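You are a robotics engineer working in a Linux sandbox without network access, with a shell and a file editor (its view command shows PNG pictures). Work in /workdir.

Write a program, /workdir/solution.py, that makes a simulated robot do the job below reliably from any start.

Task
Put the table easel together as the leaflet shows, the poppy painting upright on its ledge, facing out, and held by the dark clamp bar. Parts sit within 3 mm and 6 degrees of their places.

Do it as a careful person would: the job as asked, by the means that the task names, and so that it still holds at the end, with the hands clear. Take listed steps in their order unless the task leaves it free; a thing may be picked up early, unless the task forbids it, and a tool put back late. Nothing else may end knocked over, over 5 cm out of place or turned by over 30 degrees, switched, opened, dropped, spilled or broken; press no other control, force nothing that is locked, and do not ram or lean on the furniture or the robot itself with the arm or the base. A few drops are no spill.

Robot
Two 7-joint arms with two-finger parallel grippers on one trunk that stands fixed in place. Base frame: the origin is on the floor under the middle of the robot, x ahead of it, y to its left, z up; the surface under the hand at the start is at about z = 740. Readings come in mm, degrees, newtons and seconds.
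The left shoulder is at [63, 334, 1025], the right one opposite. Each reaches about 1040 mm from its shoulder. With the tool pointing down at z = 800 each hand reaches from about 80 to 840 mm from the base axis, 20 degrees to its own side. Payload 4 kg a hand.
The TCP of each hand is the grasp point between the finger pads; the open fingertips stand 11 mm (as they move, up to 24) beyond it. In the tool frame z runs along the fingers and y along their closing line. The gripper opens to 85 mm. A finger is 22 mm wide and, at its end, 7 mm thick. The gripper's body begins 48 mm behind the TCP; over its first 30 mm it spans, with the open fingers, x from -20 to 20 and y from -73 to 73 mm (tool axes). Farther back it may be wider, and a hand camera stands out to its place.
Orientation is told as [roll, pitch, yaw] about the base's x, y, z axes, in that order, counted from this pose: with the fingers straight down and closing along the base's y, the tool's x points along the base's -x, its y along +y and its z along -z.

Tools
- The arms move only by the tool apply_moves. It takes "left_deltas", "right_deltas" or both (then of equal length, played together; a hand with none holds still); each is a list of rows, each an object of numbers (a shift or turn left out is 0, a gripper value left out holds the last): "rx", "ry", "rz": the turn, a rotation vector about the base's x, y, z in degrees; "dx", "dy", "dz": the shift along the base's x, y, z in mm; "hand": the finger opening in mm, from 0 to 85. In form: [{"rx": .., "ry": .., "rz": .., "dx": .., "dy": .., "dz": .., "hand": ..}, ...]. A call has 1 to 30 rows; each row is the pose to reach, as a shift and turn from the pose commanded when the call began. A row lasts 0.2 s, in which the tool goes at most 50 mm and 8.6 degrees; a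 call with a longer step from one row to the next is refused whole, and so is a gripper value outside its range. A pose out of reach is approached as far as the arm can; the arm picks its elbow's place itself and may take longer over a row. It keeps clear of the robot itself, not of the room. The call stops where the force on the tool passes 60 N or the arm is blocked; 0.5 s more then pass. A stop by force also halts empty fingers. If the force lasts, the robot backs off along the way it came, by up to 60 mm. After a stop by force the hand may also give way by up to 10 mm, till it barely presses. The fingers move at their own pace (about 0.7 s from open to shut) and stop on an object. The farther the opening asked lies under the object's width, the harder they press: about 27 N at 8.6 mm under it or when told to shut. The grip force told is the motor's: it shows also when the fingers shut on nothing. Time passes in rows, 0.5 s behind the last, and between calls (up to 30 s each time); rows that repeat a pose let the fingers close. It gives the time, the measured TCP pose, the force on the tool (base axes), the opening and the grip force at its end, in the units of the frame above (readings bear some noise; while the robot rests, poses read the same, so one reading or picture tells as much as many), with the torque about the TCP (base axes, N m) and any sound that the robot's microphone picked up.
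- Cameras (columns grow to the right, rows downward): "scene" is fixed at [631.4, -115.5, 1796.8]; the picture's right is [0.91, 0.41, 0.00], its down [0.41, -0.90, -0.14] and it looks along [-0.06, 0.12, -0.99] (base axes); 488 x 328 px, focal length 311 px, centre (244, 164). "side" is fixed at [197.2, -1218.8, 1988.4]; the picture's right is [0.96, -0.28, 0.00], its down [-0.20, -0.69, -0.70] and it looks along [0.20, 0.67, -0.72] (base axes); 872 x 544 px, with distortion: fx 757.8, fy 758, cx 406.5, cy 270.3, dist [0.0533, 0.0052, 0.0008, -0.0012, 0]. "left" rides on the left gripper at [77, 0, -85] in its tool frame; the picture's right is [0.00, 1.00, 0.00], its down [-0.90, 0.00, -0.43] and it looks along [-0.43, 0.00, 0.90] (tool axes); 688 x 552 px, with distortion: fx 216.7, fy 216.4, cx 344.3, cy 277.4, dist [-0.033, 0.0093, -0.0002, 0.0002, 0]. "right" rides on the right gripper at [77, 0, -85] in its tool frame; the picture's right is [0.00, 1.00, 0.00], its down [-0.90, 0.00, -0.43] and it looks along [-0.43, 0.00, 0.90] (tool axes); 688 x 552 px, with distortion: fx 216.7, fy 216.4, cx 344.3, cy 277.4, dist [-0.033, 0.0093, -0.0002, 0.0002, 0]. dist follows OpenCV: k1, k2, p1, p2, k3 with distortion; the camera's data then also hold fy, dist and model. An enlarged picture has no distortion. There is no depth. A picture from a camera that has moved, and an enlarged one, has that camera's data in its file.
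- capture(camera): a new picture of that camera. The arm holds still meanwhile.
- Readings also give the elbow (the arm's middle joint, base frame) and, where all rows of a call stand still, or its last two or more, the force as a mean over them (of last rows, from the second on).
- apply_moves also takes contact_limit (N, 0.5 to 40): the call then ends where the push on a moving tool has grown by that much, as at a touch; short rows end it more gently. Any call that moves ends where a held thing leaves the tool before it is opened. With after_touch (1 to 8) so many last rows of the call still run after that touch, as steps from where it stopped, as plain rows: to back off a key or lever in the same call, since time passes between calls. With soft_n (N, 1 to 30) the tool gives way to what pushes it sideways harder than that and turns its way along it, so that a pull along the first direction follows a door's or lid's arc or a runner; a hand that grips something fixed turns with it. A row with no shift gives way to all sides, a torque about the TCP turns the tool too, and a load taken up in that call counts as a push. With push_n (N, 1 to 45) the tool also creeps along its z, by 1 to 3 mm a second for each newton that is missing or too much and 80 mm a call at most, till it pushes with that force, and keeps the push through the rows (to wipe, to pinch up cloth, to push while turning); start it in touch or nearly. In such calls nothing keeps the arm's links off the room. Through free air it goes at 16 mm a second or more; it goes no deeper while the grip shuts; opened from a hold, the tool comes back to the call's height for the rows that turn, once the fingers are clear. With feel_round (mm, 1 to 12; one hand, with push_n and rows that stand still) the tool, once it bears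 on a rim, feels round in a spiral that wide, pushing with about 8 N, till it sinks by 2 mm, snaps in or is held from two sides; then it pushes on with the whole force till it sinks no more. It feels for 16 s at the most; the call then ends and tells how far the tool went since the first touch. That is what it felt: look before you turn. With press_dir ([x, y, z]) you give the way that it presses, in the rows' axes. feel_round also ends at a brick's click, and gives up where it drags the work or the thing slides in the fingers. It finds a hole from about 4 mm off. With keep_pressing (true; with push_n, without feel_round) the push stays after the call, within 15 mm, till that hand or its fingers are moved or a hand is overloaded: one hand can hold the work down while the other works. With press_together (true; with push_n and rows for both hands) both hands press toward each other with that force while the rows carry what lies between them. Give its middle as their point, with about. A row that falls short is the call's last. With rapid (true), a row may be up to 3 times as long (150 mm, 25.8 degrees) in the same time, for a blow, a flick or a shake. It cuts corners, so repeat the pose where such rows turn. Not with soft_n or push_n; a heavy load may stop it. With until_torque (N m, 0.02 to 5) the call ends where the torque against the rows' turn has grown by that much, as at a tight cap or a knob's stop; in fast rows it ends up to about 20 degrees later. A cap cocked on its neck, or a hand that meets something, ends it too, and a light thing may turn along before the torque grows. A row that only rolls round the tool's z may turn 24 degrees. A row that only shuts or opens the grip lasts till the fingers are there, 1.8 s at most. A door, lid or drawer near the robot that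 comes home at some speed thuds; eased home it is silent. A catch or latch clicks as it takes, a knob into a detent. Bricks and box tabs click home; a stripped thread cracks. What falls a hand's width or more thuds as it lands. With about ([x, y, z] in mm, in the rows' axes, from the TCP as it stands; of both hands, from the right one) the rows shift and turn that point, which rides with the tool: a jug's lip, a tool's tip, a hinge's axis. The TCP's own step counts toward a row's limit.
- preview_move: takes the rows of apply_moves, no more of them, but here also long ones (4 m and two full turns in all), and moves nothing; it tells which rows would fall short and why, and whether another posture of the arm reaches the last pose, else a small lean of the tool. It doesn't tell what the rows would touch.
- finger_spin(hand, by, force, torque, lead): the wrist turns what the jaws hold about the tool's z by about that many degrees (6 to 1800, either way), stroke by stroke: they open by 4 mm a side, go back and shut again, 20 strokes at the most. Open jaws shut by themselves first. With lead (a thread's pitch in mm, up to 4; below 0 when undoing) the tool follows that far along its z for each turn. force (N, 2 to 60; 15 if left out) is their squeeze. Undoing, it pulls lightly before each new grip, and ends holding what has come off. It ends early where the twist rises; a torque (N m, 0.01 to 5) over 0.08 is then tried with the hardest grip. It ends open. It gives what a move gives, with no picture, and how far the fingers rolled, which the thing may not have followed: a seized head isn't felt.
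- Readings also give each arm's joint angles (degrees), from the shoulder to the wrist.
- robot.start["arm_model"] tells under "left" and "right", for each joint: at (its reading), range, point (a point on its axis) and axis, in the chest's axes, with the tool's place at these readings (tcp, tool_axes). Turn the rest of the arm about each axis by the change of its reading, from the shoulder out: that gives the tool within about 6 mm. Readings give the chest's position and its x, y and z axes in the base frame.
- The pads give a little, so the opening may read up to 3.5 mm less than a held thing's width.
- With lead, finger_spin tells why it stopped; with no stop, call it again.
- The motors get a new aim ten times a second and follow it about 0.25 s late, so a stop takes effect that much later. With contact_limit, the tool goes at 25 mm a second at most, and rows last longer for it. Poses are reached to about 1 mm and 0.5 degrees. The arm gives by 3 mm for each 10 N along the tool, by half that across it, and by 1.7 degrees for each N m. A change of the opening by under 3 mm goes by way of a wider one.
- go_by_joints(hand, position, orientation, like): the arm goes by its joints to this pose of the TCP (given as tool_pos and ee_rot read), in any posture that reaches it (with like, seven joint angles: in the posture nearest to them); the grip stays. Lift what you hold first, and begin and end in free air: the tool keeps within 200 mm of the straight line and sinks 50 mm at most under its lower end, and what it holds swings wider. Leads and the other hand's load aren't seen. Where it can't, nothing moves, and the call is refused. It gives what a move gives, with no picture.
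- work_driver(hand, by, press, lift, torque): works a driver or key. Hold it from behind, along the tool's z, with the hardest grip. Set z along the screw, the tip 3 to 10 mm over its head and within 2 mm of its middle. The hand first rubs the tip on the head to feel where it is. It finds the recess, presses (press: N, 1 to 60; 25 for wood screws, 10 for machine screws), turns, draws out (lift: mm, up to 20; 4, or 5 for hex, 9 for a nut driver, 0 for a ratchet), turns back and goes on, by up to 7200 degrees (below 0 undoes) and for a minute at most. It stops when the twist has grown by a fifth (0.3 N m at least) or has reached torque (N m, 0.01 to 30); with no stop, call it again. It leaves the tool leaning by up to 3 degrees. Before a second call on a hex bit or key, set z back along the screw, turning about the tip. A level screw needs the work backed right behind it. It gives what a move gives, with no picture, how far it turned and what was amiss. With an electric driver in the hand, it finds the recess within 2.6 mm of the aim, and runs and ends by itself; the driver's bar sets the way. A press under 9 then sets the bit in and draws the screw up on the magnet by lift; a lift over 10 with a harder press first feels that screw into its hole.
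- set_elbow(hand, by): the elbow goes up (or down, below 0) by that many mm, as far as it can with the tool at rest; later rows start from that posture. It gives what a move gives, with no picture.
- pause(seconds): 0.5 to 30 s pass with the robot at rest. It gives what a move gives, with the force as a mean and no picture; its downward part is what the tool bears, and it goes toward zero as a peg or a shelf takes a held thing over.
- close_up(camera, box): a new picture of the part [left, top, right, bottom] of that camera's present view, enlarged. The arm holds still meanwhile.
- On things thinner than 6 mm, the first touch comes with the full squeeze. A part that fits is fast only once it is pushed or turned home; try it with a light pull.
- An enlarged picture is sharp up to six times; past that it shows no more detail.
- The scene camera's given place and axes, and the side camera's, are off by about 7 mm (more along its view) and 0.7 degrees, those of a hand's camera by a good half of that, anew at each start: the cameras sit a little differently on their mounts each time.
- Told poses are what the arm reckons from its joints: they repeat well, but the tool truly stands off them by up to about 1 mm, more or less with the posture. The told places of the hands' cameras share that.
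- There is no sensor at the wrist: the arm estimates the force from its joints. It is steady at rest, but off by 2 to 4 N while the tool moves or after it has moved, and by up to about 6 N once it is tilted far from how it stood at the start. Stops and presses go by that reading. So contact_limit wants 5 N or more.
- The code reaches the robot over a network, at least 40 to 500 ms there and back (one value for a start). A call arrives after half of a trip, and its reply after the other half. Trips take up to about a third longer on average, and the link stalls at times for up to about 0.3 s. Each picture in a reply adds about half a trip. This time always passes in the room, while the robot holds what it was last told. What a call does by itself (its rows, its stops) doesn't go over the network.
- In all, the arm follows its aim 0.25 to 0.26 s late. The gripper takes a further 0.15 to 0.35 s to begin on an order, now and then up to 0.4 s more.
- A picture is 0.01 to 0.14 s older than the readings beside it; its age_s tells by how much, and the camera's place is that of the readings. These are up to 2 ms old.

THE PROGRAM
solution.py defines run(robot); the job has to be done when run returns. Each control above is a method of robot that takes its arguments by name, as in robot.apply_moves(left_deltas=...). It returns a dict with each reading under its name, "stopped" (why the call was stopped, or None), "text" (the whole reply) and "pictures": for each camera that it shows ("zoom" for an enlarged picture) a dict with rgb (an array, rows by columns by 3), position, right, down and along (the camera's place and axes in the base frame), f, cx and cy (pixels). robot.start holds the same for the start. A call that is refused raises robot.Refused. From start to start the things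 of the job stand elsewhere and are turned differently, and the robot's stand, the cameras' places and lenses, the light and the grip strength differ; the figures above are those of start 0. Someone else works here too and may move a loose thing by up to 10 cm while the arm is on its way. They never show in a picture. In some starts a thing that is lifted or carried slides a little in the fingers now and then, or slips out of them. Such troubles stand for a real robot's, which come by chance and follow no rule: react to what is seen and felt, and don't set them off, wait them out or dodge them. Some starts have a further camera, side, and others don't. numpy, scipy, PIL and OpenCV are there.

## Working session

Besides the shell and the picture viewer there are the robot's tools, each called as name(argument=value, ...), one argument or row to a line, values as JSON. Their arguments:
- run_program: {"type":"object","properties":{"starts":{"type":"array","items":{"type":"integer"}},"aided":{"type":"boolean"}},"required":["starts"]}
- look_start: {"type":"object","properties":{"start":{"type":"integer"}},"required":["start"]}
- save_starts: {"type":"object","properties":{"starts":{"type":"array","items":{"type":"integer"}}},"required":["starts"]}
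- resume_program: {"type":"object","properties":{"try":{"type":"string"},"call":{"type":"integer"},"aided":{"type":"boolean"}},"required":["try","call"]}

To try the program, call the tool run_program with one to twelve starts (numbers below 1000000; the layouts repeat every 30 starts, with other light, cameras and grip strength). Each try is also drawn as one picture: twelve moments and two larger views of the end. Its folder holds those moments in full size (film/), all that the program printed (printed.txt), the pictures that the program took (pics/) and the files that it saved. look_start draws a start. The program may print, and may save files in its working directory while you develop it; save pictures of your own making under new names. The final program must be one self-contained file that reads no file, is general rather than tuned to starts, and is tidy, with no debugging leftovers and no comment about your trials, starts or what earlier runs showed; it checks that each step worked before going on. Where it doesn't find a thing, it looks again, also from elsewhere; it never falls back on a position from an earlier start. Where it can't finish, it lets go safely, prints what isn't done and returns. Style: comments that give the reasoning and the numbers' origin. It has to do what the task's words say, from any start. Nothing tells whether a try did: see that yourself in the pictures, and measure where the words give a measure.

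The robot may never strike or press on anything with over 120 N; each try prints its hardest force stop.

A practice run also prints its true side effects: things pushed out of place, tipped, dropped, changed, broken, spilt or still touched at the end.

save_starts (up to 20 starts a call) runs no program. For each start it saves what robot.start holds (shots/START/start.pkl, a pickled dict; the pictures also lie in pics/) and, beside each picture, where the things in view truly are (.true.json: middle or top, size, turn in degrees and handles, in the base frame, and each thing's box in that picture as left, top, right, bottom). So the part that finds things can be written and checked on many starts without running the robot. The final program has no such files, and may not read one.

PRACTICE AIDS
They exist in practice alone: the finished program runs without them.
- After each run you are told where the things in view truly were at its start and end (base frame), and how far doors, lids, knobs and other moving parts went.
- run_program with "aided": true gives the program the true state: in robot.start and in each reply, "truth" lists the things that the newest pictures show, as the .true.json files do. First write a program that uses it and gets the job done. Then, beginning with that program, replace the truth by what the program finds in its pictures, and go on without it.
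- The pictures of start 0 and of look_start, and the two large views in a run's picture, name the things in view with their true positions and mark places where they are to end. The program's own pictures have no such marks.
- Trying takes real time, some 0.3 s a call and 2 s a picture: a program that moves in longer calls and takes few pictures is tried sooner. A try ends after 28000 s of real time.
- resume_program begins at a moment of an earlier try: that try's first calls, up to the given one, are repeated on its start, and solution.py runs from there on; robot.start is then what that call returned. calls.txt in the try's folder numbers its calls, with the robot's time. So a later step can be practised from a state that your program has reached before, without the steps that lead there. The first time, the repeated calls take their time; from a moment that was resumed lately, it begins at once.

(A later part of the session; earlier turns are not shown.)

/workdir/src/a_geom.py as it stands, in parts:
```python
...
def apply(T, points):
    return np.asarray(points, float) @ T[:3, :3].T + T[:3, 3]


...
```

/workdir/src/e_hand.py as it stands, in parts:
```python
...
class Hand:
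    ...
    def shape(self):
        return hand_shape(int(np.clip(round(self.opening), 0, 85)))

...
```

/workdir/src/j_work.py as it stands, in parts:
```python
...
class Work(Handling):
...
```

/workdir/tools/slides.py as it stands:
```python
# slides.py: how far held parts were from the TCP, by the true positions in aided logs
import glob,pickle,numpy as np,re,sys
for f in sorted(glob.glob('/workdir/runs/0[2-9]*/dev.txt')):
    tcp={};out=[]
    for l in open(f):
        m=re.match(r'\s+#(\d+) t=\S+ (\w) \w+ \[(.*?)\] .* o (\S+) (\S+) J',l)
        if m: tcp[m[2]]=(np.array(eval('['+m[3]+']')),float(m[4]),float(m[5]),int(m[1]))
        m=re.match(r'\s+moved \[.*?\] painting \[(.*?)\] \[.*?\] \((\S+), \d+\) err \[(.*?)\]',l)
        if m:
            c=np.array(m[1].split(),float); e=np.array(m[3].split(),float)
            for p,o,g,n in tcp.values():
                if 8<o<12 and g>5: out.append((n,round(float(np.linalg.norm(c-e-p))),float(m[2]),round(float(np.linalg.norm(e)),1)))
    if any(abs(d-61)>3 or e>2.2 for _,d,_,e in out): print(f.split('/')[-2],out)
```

run_program(
  starts=[155,156,157,158,159,160,161,162,163,164,165,166],
  aided=true,
)

```text
start 155: the program ran to its end; ended at 685 s after 358 calls; force stops 0; side effects: none; picture: runs/053_start155/film.png
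truly, at the start (base frame, mm): easel post middle [420.0, 219.0, 763.0], turned 91.0 degrees; easel peg middle [415.0, 16.0, 755.0], turned -164.0 degrees; easel post middle [420.0, -289.0, 763.0], turned 89.0 degrees; easel peg middle [415.0, -86.0, 755.0], turned -164.0 degrees; easel ledge middle [492.0, 220.0, 770.0], turned -90.0 degrees; poppy painting middle [565.0, -275.0, 808.0], turned -90.0 degrees; dark clamp bar middle [614.0, 216.0, 763.0], turned -66.0 degrees; easel top rail middle [363.0, -316.0, 752.0], turned 91.0 degrees; easel base middle [525.0, -35.0, 767.0], turned -90.0 degrees; table easel drawing board middle [520.0, -35.0, 751.0], turned -90.0 degrees; table easel leaflet middle [810.0, -93.0, 873.0], turned -85.0 degrees
truly, at the end (base frame, mm): easel post middle [523.0, 24.0, 881.0], turned 90.0 degrees; easel peg middle [525.0, 33.0, 813.0], turned 166.0 degrees; easel post middle [523.0, -96.0, 881.0], turned 90.0 degrees; easel peg middle [524.0, -104.0, 813.0], turned 14.0 degrees; easel ledge middle [508.0, -36.0, 834.0], turned -90.0 degrees; poppy painting middle [498.0, -36.0, 893.0], turned -90.0 degrees; dark clamp bar middle [516.0, -36.0, 960.0], turned -90.0 degrees; easel top rail middle [522.0, -36.0, 999.0], turned 90.0 degrees
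The easel is together and has been checked.
cpu 186 real 1374

start 156: the program ran to its end; ended at 720 s after 387 calls; force stops 0; side effects: none; picture: runs/053_start156/film.png
truly, at the start (base frame, mm): easel post middle [320.0, 169.0, 763.0], turned 85.0 degrees; easel peg middle [315.0, -34.0, 755.0], turned -164.0 degrees; easel post middle [320.0, -339.0, 763.0], turned 94.0 degrees; easel peg middle [315.0, -136.0, 755.0], turned -164.0 degrees; easel ledge middle [392.0, 170.0, 770.0], turned -90.0 degrees; poppy painting middle [465.0, -325.0, 808.0], turned -90.0 degrees; dark clamp bar middle [507.0, 227.0, 763.0], turned 108.0 degrees; easel top rail middle [529.0, -374.0, 755.0], turned -65.0 degrees; easel base middle [425.0, -85.0, 767.0], turned -90.0 degrees; table easel drawing board middle [420.0, -85.0, 751.0], turned -90.0 degrees; table easel leaflet middle [706.0, -46.0, 873.0], turned -84.0 degrees
truly, at the end (base frame, mm): easel post middle [423.0, -25.0, 881.0], turned 89.0 degrees; easel peg middle [424.0, -17.0, 813.0], turned 167.0 degrees; easel post middle [422.0, -145.0, 881.0], turned 89.0 degrees; easel peg middle [423.0, -154.0, 813.0], turned 13.0 degrees; easel ledge middle [408.0, -85.0, 834.0], turned -91.0 degrees; poppy painting middle [397.0, -84.0, 893.0], turned -91.0 degrees; dark clamp bar middle [415.0, -86.0, 960.0], turned -91.0 degrees; easel top rail middle [421.0, -85.0, 999.0], turned 89.0 degrees
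The left post: it slipped out of the fingers.
The easel is together and has been checked.
cpu 185 real 1461

start 157: the program ran to its end; ended at 757 s after 352 calls; force stops 0; side effects: none; picture: runs/053_start157/film.png
truly, at the start (base frame, mm): easel post middle [420.0, 369.0, 763.0], turned 87.0 degrees; easel peg middle [415.0, 166.0, 755.0], turned -164.0 degrees; easel post middle [420.0, -139.0, 763.0], turned 92.0 degrees; easel peg middle [415.0, 64.0, 755.0], turned -164.0 degrees; easel ledge middle [492.0, 370.0, 770.0], turned -90.0 degrees; poppy painting middle [565.0, -125.0, 808.0], turned -90.0 degrees; dark clamp bar middle [630.0, 394.0, 760.0], turned 65.0 degrees; easel top rail middle [507.0, -139.0, 760.0], turned -105.0 degrees; easel base middle [525.0, 115.0, 767.0], turned -90.0 degrees; table easel drawing board middle [520.0, 115.0, 751.0], turned -90.0 degrees
truly, at the end (base frame, mm): easel post middle [523.0, 175.0, 881.0], turned 90.0 degrees; easel peg middle [525.0, 184.0, 813.0], turned 166.0 degrees; easel post middle [524.0, 54.0, 881.0], turned 90.0 degrees; easel peg middle [525.0, 46.0, 813.0], turned 15.0 degrees; easel ledge middle [509.0, 115.0, 833.0], turned -90.0 degrees; poppy painting middle [498.0, 115.0, 893.0], turned -90.0 degrees; dark clamp bar middle [516.0, 114.0, 960.0], turned -90.0 degrees; easel top rail middle [522.0, 114.0, 999.0], turned -90.0 degrees; easel base middle [525.0, 115.0, 767.0], turned -90.0 degrees
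The easel is together and has been checked.
cpu 156 real 1386

start 158: the program ran to its end; ended at 680 s after 350 calls; force stops 0; side effects: none; picture: runs/053_start158/film.png
truly, at the start (base frame, mm): easel post middle [470.0, 319.0, 763.0], turned 92.0 degrees; easel peg middle [465.0, 116.0, 755.0], turned -164.0 degrees; easel post middle [470.0, -189.0, 763.0], turned 88.0 degrees; easel peg middle [465.0, 14.0, 755.0], turned -164.0 degrees; easel ledge middle [526.0, 371.0, 769.0], turned -90.0 degrees; poppy painting middle [615.0, -175.0, 808.0], turned -90.0 degrees; dark clamp bar middle [664.0, 395.0, 763.0], turned 80.0 degrees; easel top rail middle [517.0, -267.0, 761.0], turned -97.0 degrees; easel base middle [575.0, 65.0, 767.0], turned -90.0 degrees; table easel drawing board middle [570.0, 65.0, 751.0], turned -90.0 degrees
truly, at the end (base frame, mm): easel post middle [574.0, 125.0, 881.0], turned 90.0 degrees; easel peg middle [575.0, 134.0, 813.0], turned 165.0 degrees; easel post middle [574.0, 5.0, 881.0], turned 90.0 degrees; easel peg middle [575.0, -4.0, 813.0], turned 14.0 degrees; easel ledge middle [559.0, 65.0, 834.0], turned -90.0 degrees; poppy painting middle [548.0, 65.0, 893.0], turned -90.0 degrees; dark clamp bar middle [567.0, 65.0, 960.0], turned -90.0 degrees; easel top rail middle [573.0, 65.0, 999.0], turned -90.0 degrees
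The easel is together and has been checked.
cpu 155 real 1346

start 159: the program ran to its end; ended at 708 s after 390 calls; force stops 0; side effects: none; picture: runs/053_start159/film.png
truly, at the start (base frame, mm): easel post middle [420.0, 369.0, 763.0], turned 84.0 degrees; easel peg middle [415.0, 166.0, 755.0], turned -164.0 degrees; easel post middle [420.0, -139.0, 763.0], turned 95.0 degrees; easel peg middle [415.0, 64.0, 755.0], turned -164.0 degrees; easel ledge middle [492.0, 370.0, 770.0], turned -90.0 degrees; poppy painting middle [565.0, -125.0, 808.0], turned -90.0 degrees; dark clamp bar middle [657.0, 386.0, 759.0], turned 167.0 degrees; easel top rail middle [348.0, -92.0, 747.0], turned 92.0 degrees; easel base middle [525.0, 115.0, 767.0], turned -90.0 degrees; table easel drawing board middle [520.0, 115.0, 751.0], turned -90.0 degrees
truly, at the end (base frame, mm): easel post middle [524.0, 174.0, 881.0], turned 90.0 degrees; easel peg middle [525.0, 183.0, 813.0], turned 168.0 degrees; easel post middle [525.0, 54.0, 881.0], turned 90.0 degrees; easel peg middle [526.0, 45.0, 813.0], turned 15.0 degrees; easel ledge middle [510.0, 114.0, 834.0], turned -90.0 degrees; poppy painting middle [499.0, 114.0, 893.0], turned -90.0 degrees; dark clamp bar middle [518.0, 113.0, 960.0], turned -90.0 degrees; easel top rail middle [523.0, 113.0, 999.0], turned -90.0 degrees; easel base middle [526.0, 114.0, 767.0], turned -89.0 degrees
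The painting: it didn't go in.
The easel is together and has been checked.
cpu 204 real 1454

start 160: the program ran to its end; ended at 666 s after 361 calls; force stops 0; side effects: none; picture: runs/053_start160/film.png
truly, at the start (base frame, mm): easel post middle [370.0, 219.0, 763.0], turned 85.0 degrees; easel peg middle [365.0, 16.0, 755.0], turned -164.0 degrees; easel post middle [370.0, -289.0, 763.0], turned 94.0 degrees; easel peg middle [365.0, -86.0, 755.0], turned -164.0 degrees; easel ledge middle [446.0, 319.0, 767.0], turned 87.0 degrees; poppy painting middle [515.0, -275.0, 808.0], turned -90.0 degrees; dark clamp bar middle [625.0, 239.0, 759.0], turned -174.0 degrees; easel top rail middle [430.0, -285.0, 763.0], turned -90.0 degrees; easel base middle [475.0, -35.0, 767.0], turned -90.0 degrees; table easel drawing board middle [470.0, -35.0, 751.0], turned -90.0 degrees; table easel leaflet middle [755.0, -58.0, 873.0], turned -91.0 degrees
truly, at the end (base frame, mm): easel post middle [473.0, 25.0, 881.0], turned 90.0 degrees; easel peg middle [475.0, 34.0, 813.0], turned 167.0 degrees; easel post middle [473.0, -95.0, 881.0], turned 90.0 degrees; easel ledge middle [458.0, -35.0, 834.0], turned -90.0 degrees; poppy painting middle [447.0, -35.0, 893.0], turned -90.0 degrees; dark clamp bar middle [466.0, -35.0, 960.0], turned -90.0 degrees; easel top rail middle [472.0, -36.0, 999.0], turned 90.0 degrees
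The easel is together and has been checked.
cpu 148 real 1322

start 161: the program ran to its end; ended at 792 s after 389 calls; force stops 0; side effects: none; picture: runs/053_start161/film.png
truly, at the start (base frame, mm): easel post middle [320.0, 219.0, 763.0], turned 86.0 degrees; easel peg middle [315.0, 16.0, 755.0], turned -164.0 degrees; easel post middle [320.0, -289.0, 763.0], turned 94.0 degrees; easel peg middle [315.0, -86.0, 755.0], turned -164.0 degrees; easel ledge middle [392.0, 220.0, 770.0], turned -90.0 degrees; poppy painting middle [465.0, -275.0, 808.0], turned -90.0 degrees; dark clamp bar middle [556.0, 232.0, 759.0], turned 6.0 degrees; easel top rail middle [376.0, -348.0, 763.0], turned 98.0 degrees; easel base middle [425.0, -35.0, 767.0], turned -90.0 degrees; table easel drawing board middle [420.0, -35.0, 751.0], turned -90.0 degrees; table easel leaflet middle [693.0, -98.0, 873.0], turned -87.0 degrees
truly, at the end (base frame, mm): easel post middle [424.0, 25.0, 881.0], turned 90.0 degrees; easel peg middle [425.0, 33.0, 813.0], turned 166.0 degrees; easel post middle [423.0, -96.0, 881.0], turned 90.0 degrees; easel peg middle [425.0, -104.0, 813.0], turned 13.0 degrees; easel ledge middle [409.0, -36.0, 834.0], turned -90.0 degrees; poppy painting middle [398.0, -36.0, 893.0], turned -90.0 degrees; dark clamp bar middle [417.0, -36.0, 960.0], turned -90.0 degrees; easel top rail middle [423.0, -35.0, 999.0], turned -90.0 degrees
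The right post: it slipped out of the fingers.
The easel is together and has been checked.
cpu 155 real 1397

start 162: the program ran to its end; ended at 764 s after 355 calls; force stops 0; side effects: none; picture: runs/053_start162/film.png
truly, at the start (base frame, mm): easel post middle [470.0, 319.0, 763.0], turned 87.0 degrees; easel peg middle [465.0, 116.0, 755.0], turned -164.0 degrees; easel post middle [470.0, -189.0, 763.0], turned 92.0 degrees; easel peg middle [465.0, 14.0, 755.0], turned -164.0 degrees; easel ledge middle [542.0, 320.0, 770.0], turned -90.0 degrees; poppy painting middle [615.0, -175.0, 808.0], turned -90.0 degrees; dark clamp bar middle [685.0, 354.0, 763.0], turned 95.0 degrees; easel top rail middle [537.0, -274.0, 761.0], turned 86.0 degrees; easel base middle [575.0, 65.0, 767.0], turned -90.0 degrees; table easel drawing board middle [570.0, 65.0, 751.0], turned -90.0 degrees
truly, at the end (base frame, mm): easel post middle [575.0, 126.0, 881.0], turned 89.0 degrees; easel peg middle [576.0, 134.0, 813.0], turned 165.0 degrees; easel post middle [574.0, 5.0, 881.0], turned 89.0 degrees; easel peg middle [575.0, -3.0, 813.0], turned 13.0 degrees; easel ledge middle [560.0, 66.0, 834.0], turned -91.0 degrees; poppy painting middle [549.0, 66.0, 893.0], turned -91.0 degrees; dark clamp bar middle [567.0, 66.0, 960.0], turned -91.0 degrees; easel top rail middle [573.0, 66.0, 999.0], turned 89.0 degrees
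The easel is together and has been checked.
cpu 163 real 1404

start 163: the program ran to its end; ended at 753 s after 357 calls; force stops 0; side effects: none; picture: runs/053_start163/film.png
truly, at the start (base frame, mm): easel post middle [420.0, 219.0, 763.0], turned 86.0 degrees; easel peg middle [415.0, 16.0, 755.0], turned -164.0 degrees; easel post middle [420.0, -289.0, 763.0], turned 94.0 degrees; easel peg middle [415.0, -86.0, 755.0], turned -164.0 degrees; easel ledge middle [492.0, 220.0, 770.0], turned -90.0 degrees; poppy painting middle [565.0, -275.0, 808.0], turned -90.0 degrees; dark clamp bar middle [677.0, 240.0, 759.0], turned -2.0 degrees; easel top rail middle [480.0, -285.0, 763.0], turned -90.0 degrees; easel base middle [525.0, -35.0, 767.0], turned -90.0 degrees; table easel drawing board middle [520.0, -35.0, 751.0], turned -90.0 degrees; table easel leaflet middle [832.0, -106.0, 873.0], turned -84.0 degrees
truly, at the end (base frame, mm): easel post middle [523.0, 25.0, 881.0], turned 90.0 degrees; easel peg middle [524.0, 34.0, 813.0], turned 166.0 degrees; easel post middle [524.0, -96.0, 881.0], turned 90.0 degrees; easel peg middle [525.0, -104.0, 813.0], turned 14.0 degrees; easel ledge middle [508.0, -36.0, 833.0], turned -90.0 degrees; poppy painting middle [498.0, -35.0, 893.0], turned -90.0 degrees; dark clamp bar middle [516.0, -35.0, 960.0], turned -90.0 degrees; easel top rail middle [522.0, -35.0, 999.0], turned -90.0 degrees
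The easel is together and has been checked.
cpu 152 real 1372

start 164: the program ran to its end; ended at 678 s after 374 calls; force stops 0; side effects: none; picture: runs/053_start164/film.png
truly, at the start (base frame, mm): easel post middle [420.0, 219.0, 763.0], turned 86.0 degrees; easel peg middle [415.0, 16.0, 755.0], turned -164.0 degrees; easel post middle [420.0, -289.0, 763.0], turned 94.0 degrees; easel peg middle [415.0, -86.0, 755.0], turned -164.0 degrees; easel ledge middle [519.0, 248.0, 770.0], turned 89.0 degrees; poppy painting middle [565.0, -275.0, 808.0], turned -90.0 degrees; dark clamp bar middle [613.0, 274.0, 763.0], turned 81.0 degrees; easel top rail middle [488.0, -348.0, 763.0], turned -102.0 degrees; easel base middle [525.0, -35.0, 767.0], turned -90.0 degrees; table easel drawing board middle [520.0, -35.0, 751.0], turned -90.0 degrees; table easel leaflet middle [835.0, -69.0, 873.0], turned -84.0 degrees
truly, at the end (base frame, mm): easel post middle [523.0, 24.0, 881.0], turned 90.0 degrees; easel peg middle [524.0, 33.0, 813.0], turned 166.0 degrees; easel post middle [523.0, -96.0, 881.0], turned 90.0 degrees; easel peg middle [525.0, -104.0, 813.0], turned 13.0 degrees; easel ledge middle [508.0, -36.0, 834.0], turned -90.0 degrees; poppy painting middle [498.0, -35.0, 893.0], turned -90.0 degrees; dark clamp bar middle [516.0, -36.0, 960.0], turned -90.0 degrees; easel top rail middle [522.0, -36.0, 999.0], turned 90.0 degrees
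The ledge: it had to be set down otherwise first.
The easel is together and has been checked.
cpu 157 real 1346

start 165: the program ran to its end; ended at 805 s after 414 calls; force stops 0; side effects: none; picture: runs/053_start165/film.png
truly, at the start (base frame, mm): easel post middle [320.0, 219.0, 763.0], turned 95.0 degrees; easel peg middle [315.0, 16.0, 755.0], turned -164.0 degrees; easel post middle [320.0, -289.0, 763.0], turned 86.0 degrees; easel peg middle [315.0, -86.0, 755.0], turned -164.0 degrees; easel ledge middle [378.0, 262.0, 770.0], turned -93.0 degrees; poppy painting middle [465.0, -275.0, 808.0], turned -90.0 degrees; dark clamp bar middle [472.0, 239.0, 763.0], turned 89.0 degrees; easel top rail middle [380.0, -285.0, 763.0], turned -90.0 degrees; easel base middle [425.0, -35.0, 767.0], turned -90.0 degrees; table easel drawing board middle [420.0, -35.0, 751.0], turned -90.0 degrees; table easel leaflet middle [688.0, -150.0, 873.0], turned -89.0 degrees
truly, at the end (base frame, mm): easel post middle [424.0, 25.0, 881.0], turned 90.0 degrees; easel peg middle [425.0, 34.0, 813.0], turned 167.0 degrees; easel post middle [423.0, -95.0, 881.0], turned 90.0 degrees; easel peg middle [425.0, -104.0, 813.0], turned 14.0 degrees; easel ledge middle [409.0, -35.0, 833.0], turned -90.0 degrees; poppy painting middle [398.0, -35.0, 893.0], turned -90.0 degrees; dark clamp bar middle [416.0, -36.0, 960.0], turned -90.0 degrees; easel top rail middle [422.0, -36.0, 999.0], turned 90.0 degrees; table easel leaflet middle [688.0, -150.0, 873.0], turned -89.0 degrees
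The left post: it had to be set down otherwise first.
The easel is together and has been checked.
cpu 169 real 1451

start 166: the program ran to its end; ended at 791 s after 362 calls; force stops 0; side effects: none; picture: runs/053_start166/film.png
truly, at the start (base frame, mm): easel post middle [320.0, 319.0, 763.0], turned 81.0 degrees; easel peg middle [315.0, 116.0, 755.0], turned -164.0 degrees; easel post middle [320.0, -189.0, 763.0], turned 98.0 degrees; easel peg middle [315.0, 14.0, 755.0], turned -164.0 degrees; easel ledge middle [392.0, 320.0, 770.0], turned -90.0 degrees; poppy painting middle [465.0, -175.0, 808.0], turned -90.0 degrees; dark clamp bar middle [560.0, 355.0, 760.0], turned 166.0 degrees; easel top rail middle [512.0, -183.0, 755.0], turned -98.0 degrees; easel base middle [425.0, 65.0, 767.0], turned -90.0 degrees; table easel drawing board middle [420.0, 65.0, 751.0], turned -90.0 degrees; table easel leaflet middle [743.0, 73.0, 873.0], turned -89.0 degrees
truly, at the end (base frame, mm): easel post middle [424.0, 124.0, 881.0], turned 90.0 degrees; easel peg middle [425.0, 132.0, 813.0], turned 167.0 degrees; easel post middle [424.0, 3.0, 881.0], turned 90.0 degrees; easel peg middle [425.0, -5.0, 813.0], turned 14.0 degrees; easel ledge middle [409.0, 64.0, 834.0], turned -90.0 degrees; poppy painting middle [398.0, 64.0, 893.0], turned -90.0 degrees; dark clamp bar middle [417.0, 63.0, 960.0], turned -90.0 degrees; easel top rail middle [422.0, 63.0, 999.0], turned 90.0 degrees
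The easel is together and has been checked.
cpu 162 real 1428
```

```bash
cd /workdir && export OMP_NUM_THREADS=1; awk '/^front painting/{f=1} f' runs/053_start159/dev.txt | grep -vE "\] (base|post|ledge|peg) " | head -60 | cut -c1-190; python3 tools/slides.py | tail -6
```

```text
front painting [ 566.97 -123.91  809.86] [ 0.25 -0.24  0.02] (1.0, 169) err [1.97 1.09 1.86]
poppies 0.32119546547578154 70.29411764705883
   #236 t=439.2 l apply [438.7, 404.6, 1088.7] [-0.1, 0.2, -134.9] F [-0.5, -1.6, 1.0] o 73.6 0.0 J [36, 14, 62, 88, -12, 84, -18] 
   #237 t=440.8 l apply [438.8, 404.6, 1088.7] [-0.1, 0.2, -134.8] F [-0.8, -2.0, 0.8] o 85.3 0.1 J [36, 14, 62, 88, -12, 84, -18] 
   #239 t=449.2 r apply [567.1, -146.6, 928.4] [-0.3, -15.3, 90.3] F [-0.4, -0.9, -0.5] o 23.9 0.1 J [32, 37, 35, 84, -39, 68, -76] 
grasp painting 3 6 4
pick painting [ 565.48 -123.94  809.44] [-0.17 -0.18  0.09] (0.92, 196) err [0.48 1.06 1.44]
   #241 t=451.5 r apply [565.4, -141.9, 913.7] [-0.3, -15.3, 90.3] F [-0.5, -0.6, -0.1] o 23.9 0.1 J [32, 38, 35, 85, -40, 66, -75] 
   #242 t=454.1 r apply [565.5, -130.0, 870.2] [-0.2, -14.9, 90.2] F [-0.1, -0.2, 0.5] o 23.9 0.0 J [32, 41, 33, 87, -42, 61, -74] {'contact_limit': 10}
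   #243 t=455.7 r apply [565.5, -130.0, 870.4] [-0.2, -14.9, 90.2] F [0.0, 0.0, 0.8] o 9.9 39.7 J [32, 41, 33, 87, -42, 61, -74] 
   #244 t=457.9 r apply [565.4, -129.7, 915.9] [-0.2, -14.9, 90.2] F [0.3, -0.3, -1.3] o 9.9 39.4 J [34, 38, 36, 84, -40, 67, -77] 
   #246 t=464.8 r apply [449.6, 109.3, 993.7] [10.1, -14.8, 87.8] F [-1.6, -1.3, -1.5] o 9.9 39.8 J [55, 40, 33, 64, -39, 83, -113] 
   #248 t=469.6 l apply [538.6, 273.1, 925.7] [7.0, 0.0, 135.6] F [-0.4, 1.3, 0.1] o 85.3 0.2 J [21, 34, 29, 85, -22, 70, 57] 
  moved [-0.45 -0.12  0.11 -0.03  0.32  0.04] painting [438.34 115.38 932.28] [-0.17 10.12  0.35] (0.88, 167) err [-0.66  1.38  0.28]
  rel [-60.95  -0.48  38.33  -0.15   0.62  -0.21]
   #252 t=476.5 r apply [509.2, 109.0, 970.9] [9.7, -15.0, 87.9] F [-0.7, -0.3, -1.8] o 9.9 39.6 J [49, 48, 33, 53, -42, 86, -111] 
  moved [-0.05  0.05  0.43 -0.    0.23  0.  ] painting [498.75 115.36 910.53] [0.02 9.5  0.36] (0.98, 278) err [-0.25  1.36  0.53]
  rel [ 0.09 -0.32 16.5   0.05  0.04 -0.3 ]
   #256 t=480.4 r apply [510.0, 110.1, 959.0] [9.7, -14.9, 88.4] F [-2.5, 0.5, -2.3] o 9.9 39.6 J [49, 48, 33, 54, -42, 85, -110] 
  peck 0 [0. 0. 0.] [ 0.81  0.38 -5.41 -0.05  0.04  0.2 ]
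   #257 t=481.7 r apply [509.3, 109.7, 954.7] [9.5, -14.9, 88.4] F [-1.8, 0.0, 1.8] o 9.9 39.8 J [49, 48, 33, 55, -42, 84, -110] {'contact_limit': 10}
   #258 t=482.9 r apply [509.0, 109.6, 954.3] [9.5, -14.9, 88.3] F [-2.0, 0.0, 5.6] o 9.9 39.6 J [49, 48, 33, 55, -42, 84, -110] {'contact_limit': 5}
   #259 t=483.6 r apply [509.5, 109.7, 954.5] [9.6, -14.8, 88.3] F [-2.3, -0.1, 0.8] o 9.9 40.1 J [49, 49, 33, 55, -42, 84, -110] 
  moved [-0.85  0.31 -0.8   0.39  0.27  0.25] painting [497.47 115.71 885.72] [-0.81  9.68  0.84] (0.99, 158) err [-2.53  0.71 -7.28]
  rel [-1.48 -0.47 -7.85 -0.74  0.31  0.12]
The painting: it didn't go in.
   #263 t=489.8 l apply [543.5, 278.0, 985.6] [7.0, 0.1, 135.6] F [-1.3, -0.1, -0.6] o 85.3 0.1 J [21, 31, 31, 78, -20, 79, 56] 
   #264 t=492.4 r apply [510.4, 109.8, 1002.0] [9.3, -15.1, 88.5] F [-0.4, -0.8, -2.6] o 9.9 39.5 J [48, 47, 33, 49, -41, 90, -113] 
   #266 t=498.9 r apply [443.8, -404.2, 1088.4] [0.3, 0.0, 90.2] F [-1.6, -0.6, -1.7] o 9.9 40.0 J [26, 13, 48, 87, -9, 84, -67] 
   #268 t=503.8 l apply [399.8, 331.5, 952.2] [42.2, -0.2, -169.7] F [1.0, 1.3, 2.1] o 85.3 0.0 J [-5, 24, 38, 117, -49, 79, 60] 
   #271 t=509.9 l apply [321.0, 138.5, 1044.2] [17.4, 0.0, -119.7] F [1.0, -1.1, -0.4] o 85.3 0.0 J [7, -9, -25, 117, -3, 54, -91] 
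CHECK [('left post', np.True_, True, -0.4, 0.8), ('right post', np.True_, True, -0.4, 1.0), ('left peg', None, True, 0.7, 1.0), ('right peg', None, True, -0.0, 1.2), ('ledge', np.True_, True
   #274 t=514.5 l apply [415.7, 39.0, 1055.9] [-0.1, 0.1, -89.8] F [1.3, 0.0, 1.5] o 85.3 0.0 J [23, 23, -24, 78, 9, 81, -137] 
   #277 t=517.1 l apply [526.8, 39.1, 1063.1] [-0.1, 0.2, -89.8] F [0.6, 0.9, 1.3] o 85.3 0.0 J [22, 35, -20, 55, 12, 91, -129] 
board [519.91 116.03 748.69] 0.95 576
review base [525.91 115.22 767.94] [0.16 0.12 0.58] (0.95, 375) err [-0.09  0.22  0.94]
review clamp bar [656.76 387.2  760.19] [   9.96    7.99 -102.12] (0.0, 0) err [-0.24  1.2   1.19]
review top rail [348.46 -90.69 747.77] [0.1  0.69 1.86] (0.88, 259) err [0.46 1.31 0.77]
CHECKPOINT 278 cpu 169
   #280 t=522.5 l apply [439.0, 404.9, 1088.7] [-0.1, 0.0, -89.9] F [-0.7, -0.1, 0.1] o 85.3 0.1 J [-23, 11, -15, 86, 2, 82, -81] 
   #282 t=528.2 r apply [450.0, 107.6, 1001.4] [9.2, -15.7, 88.1] F [-0.3, -1.4, -1.1] o 9.9 39.6 J [55, 39, 33, 65, -39, 82, -112] 
   #284 t=532.5 l apply [625.2, 223.7, 899.7] [-16.9, 0.4, -24.9] F [0.3, 1.3, 1.2] o 85.3 0.1 J [0, 48, -5, 63, -11, 76, -155] 
  moved [-0.21 -0.57  0.47 -0.01  0.41 -0.01] painting [439.29 114.54 940.17] [0.7  9.61 0.68] (0.99, 121) err [-0.71  0.54  0.17]
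  rel [-59.59   0.68  46.27   0.75   0.06   0.06]
   #288 t=540.0 r apply [509.0, 108.5, 970.9] [9.0, -15.2, 88.2] F [0.5, -1.5, 0.5] o 9.9 39.6 J [48, 47, 32, 55, -40, 85, -111] 
  moved [ 0.21  0.19  0.57  0.02  0.02 -0.05] painting [499.88 114.33 911.32] [0.25 8.98 0.34] (1.0, 241) err [0.88 0.33 1.32]
  rel [ 1.69 -0.05 17.44  0.28 -0.37 -0.26]
   #292 t=543.2 r apply [508.9, 109.1, 958.3] [9.4, -14.9, 88.1] F [-1.3, -0.3, -0.5] o 9.9 39.8 J [48, 48, 31, 55, -41, 84, -111] 
  peck 0 [0. 0. 0.] [ 0.81 -0.05 -5.06 -0.01  0.02 -0.26]
   #293 t=544.4 r apply [508.4, 109.1, 954.4] [9.4, -14.9, 88.1] F [-1.8, 0.0, 3.1] o 9.9 39.4 J [49, 48, 31, 56, -41, 83, -110] {'contact_limit': 10}
   #294 t=545.6 r apply [508.6, 109.2, 954.1] [9.4, -14.9, 88.2] F [-2.4, -0.7, 6.8] o 9.9 39.7 J [48, 48, 31, 56, -41, 83, -110] {'contact_limit': 5}
   #295 t=546.4 r apply [508.7, 109.2, 954.4] [9.4, -14.9, 88.2] F [-1.9, -0.4, 1.2] o 9.9 39.9 J [48, 48, 31, 56, -40, 83, -110] 
  moved [-0.29 -0.18 -0.1  -0.06  0.12  0.06] painting [499.19 114.77 894.56] [-0.15  9.4   0.26] (0.98, 204) err [0.19 0.77 1.56]
  rel [ 0.75  0.14  1.02 -0.13  0.1  -0.26]
   #299 t=549.3 r apply [509.0, 109.5, 953.4] [9.4, -14.9, 88.2] F [-2.3, -0.6, -0.3] o 20.3 0.0 J [48, 48, 31, 56, -41, 83, -110] 
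   #300 t=551.5 r apply [518.4, 94.1, 1011.1] [9.4, -14.9, 88.2] F [-0.7, -1.0, 0.4] o 20.3 0.1 J [46, 46, 31, 48, -39, 92, -113] 
  moved [-0.49 -0.23  0.25 -0.64  0.44  0.05] painting [499.1  114.61 894.15] [0.02 9.48 0.33] (0.97, 217) err [0.1  0.61 1.15]
INSPECT painting 302 (array([ 0.63,  0.17,  0.99,  0.04,  0.21, -0.27]), np.True_)
CHECKPOINT 302 cpu 177
   #304 t=556.9 r apply [443.7, -404.4, 1088.0] [0.1, -0.1, 90.0] F [-0.4, 0.8, 1.0] o 20.0 0.0 J [25, 13, 47, 87, -9, 83, -67] 
042_start23 [(381, 110, 1.0, 1.0), (387, 111, 0.99, 0.6), (394, 110, 0.98, 0.7)]
050_start146 [(285, 83, 0.87, 7.1), (291, 84, 0.77, 15.9), (299, 84, 0.86, 15.8), (348, 102, 0.99, 1.1), (354, 101, 1.0, 0.8), (360, 101, 0.97, 0.9)]
050_start147 [(249, 63, 0.99, 2.7), (256, 63, 0.99, 1.6), (263, 63, 1.0, 2.0)]
050_start154 [(250, 66, 0.99, 0.6), (256, 67, 0.97, 1.4), (263, 67, 0.99, 1.5)]
052_start146 [(347, 100, 0.99, 1.2), (353, 100, 1.0, 0.4), (360, 100, 0.99, 0.8)]
053_start159 [(246, 63, 0.88, 1.6), (252, 62, 0.98, 1.5), (259, 62, 0.99, 7.7), (282, 63, 0.99, 0.9), (288, 62, 1.0, 1.6), (295, 62, 0.98, 1.8)]
```

```bash
cd /workdir && export OMP_NUM_THREADS=1; cat > /tmp/p.py <<'E'
def _i(w,*a,**k): raise SystemExit
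Work.recover=_i
_fit=fit
def fit(views,guesses,others,reach,*a):
    r=_fit(views,guesses,others,reach,*a)
    if len(guesses)==1: print('     fit',reach,apply(r[0].pose,guesses[0].shape.middle),round(r[0].support,3),r[0].samples)
    return r
E
PATCH=/tmp/p.py timeout 300 python3 tools/replay.py 053_start159 from=240 measure 2>&1 | grep -E "painting|rel|differs|The|fit" | cut -c1-200 | head -40; ls v/r_*
```

```text
     fit 4 [ 566.97 -123.91  809.86] 1.0 169
front painting [ 566.97 -123.91  809.86] [ 0.25 -0.24  0.02] (1.0, 169) err [1.97 1.09 1.86]
grasp painting 3 6 4
     fit 4 [ 565.48 -123.94  809.44] 0.921 196
     fit 16 [ 565.48 -123.94  809.44] 0.921 196
     fit 2 [ 565.92 -123.75  809.6 ] 0.881 201
     fit 2 [ 565.41 -123.5   809.48] 0.925 194
     fit 2 [ 565.92 -124.05  809.31] 0.901 195
pick painting [ 565.48 -123.94  809.44] [-0.17 -0.18  0.09] (0.92, 196) err [0.48 1.06 1.44]
     fit 4 [438.47 115.47 932.23] 0.88 166
     fit 16 [438.47 115.47 932.23] 0.88 166
     fit 2 [438.76 115.47 932.6 ] 0.879 164
     fit 2 [438.46 115.46 932.21] 0.88 166
     fit 2 [438.19 115.45 931.95] 0.881 166
  moved [-0.45 -0.12  0.11 -0.03  0.32  0.04] painting [438.34 115.38 932.28] [-0.17 10.12  0.35] (0.88, 167) err [-0.66  1.38  0.28]
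  rel [-60.95  -0.48  38.33  -0.15   0.62  -0.21]
     fit 4 [498.56 115.31 910.14] 0.982 280
  moved [-0.05  0.05  0.43 -0.    0.23  0.  ] painting [498.75 115.36 910.53] [0.02 9.5  0.36] (0.98, 278) err [-0.25  1.36  0.53]
  rel [ 0.09 -0.32 16.5   0.05  0.04 -0.3 ]
     fit 4 [499.08 115.9  893.52] 0.921 161
     fit 16 [498.04 115.76 886.56] 0.992 156
     fit 2 [499.08 115.9  893.52] 0.921 161
     fit 2 [499.   115.89 893.46] 0.921 161
     fit 2 [499.17 112.56 892.68] 0.873 136
  moved [-0.85  0.31 -0.8   0.39  0.27  0.25] painting [497.47 115.71 885.72] [-0.81  9.68  0.84] (0.99, 158) err [-2.53  0.71 -7.28]
  rel [-1.48 -0.47 -7.85 -0.74  0.31  0.12]
The painting: it didn't go in.
replay differs at 267: preview_move / apply_moves
v/r_251_measure.png
v/r_255_measure.png
v/r_262_measure.png
```

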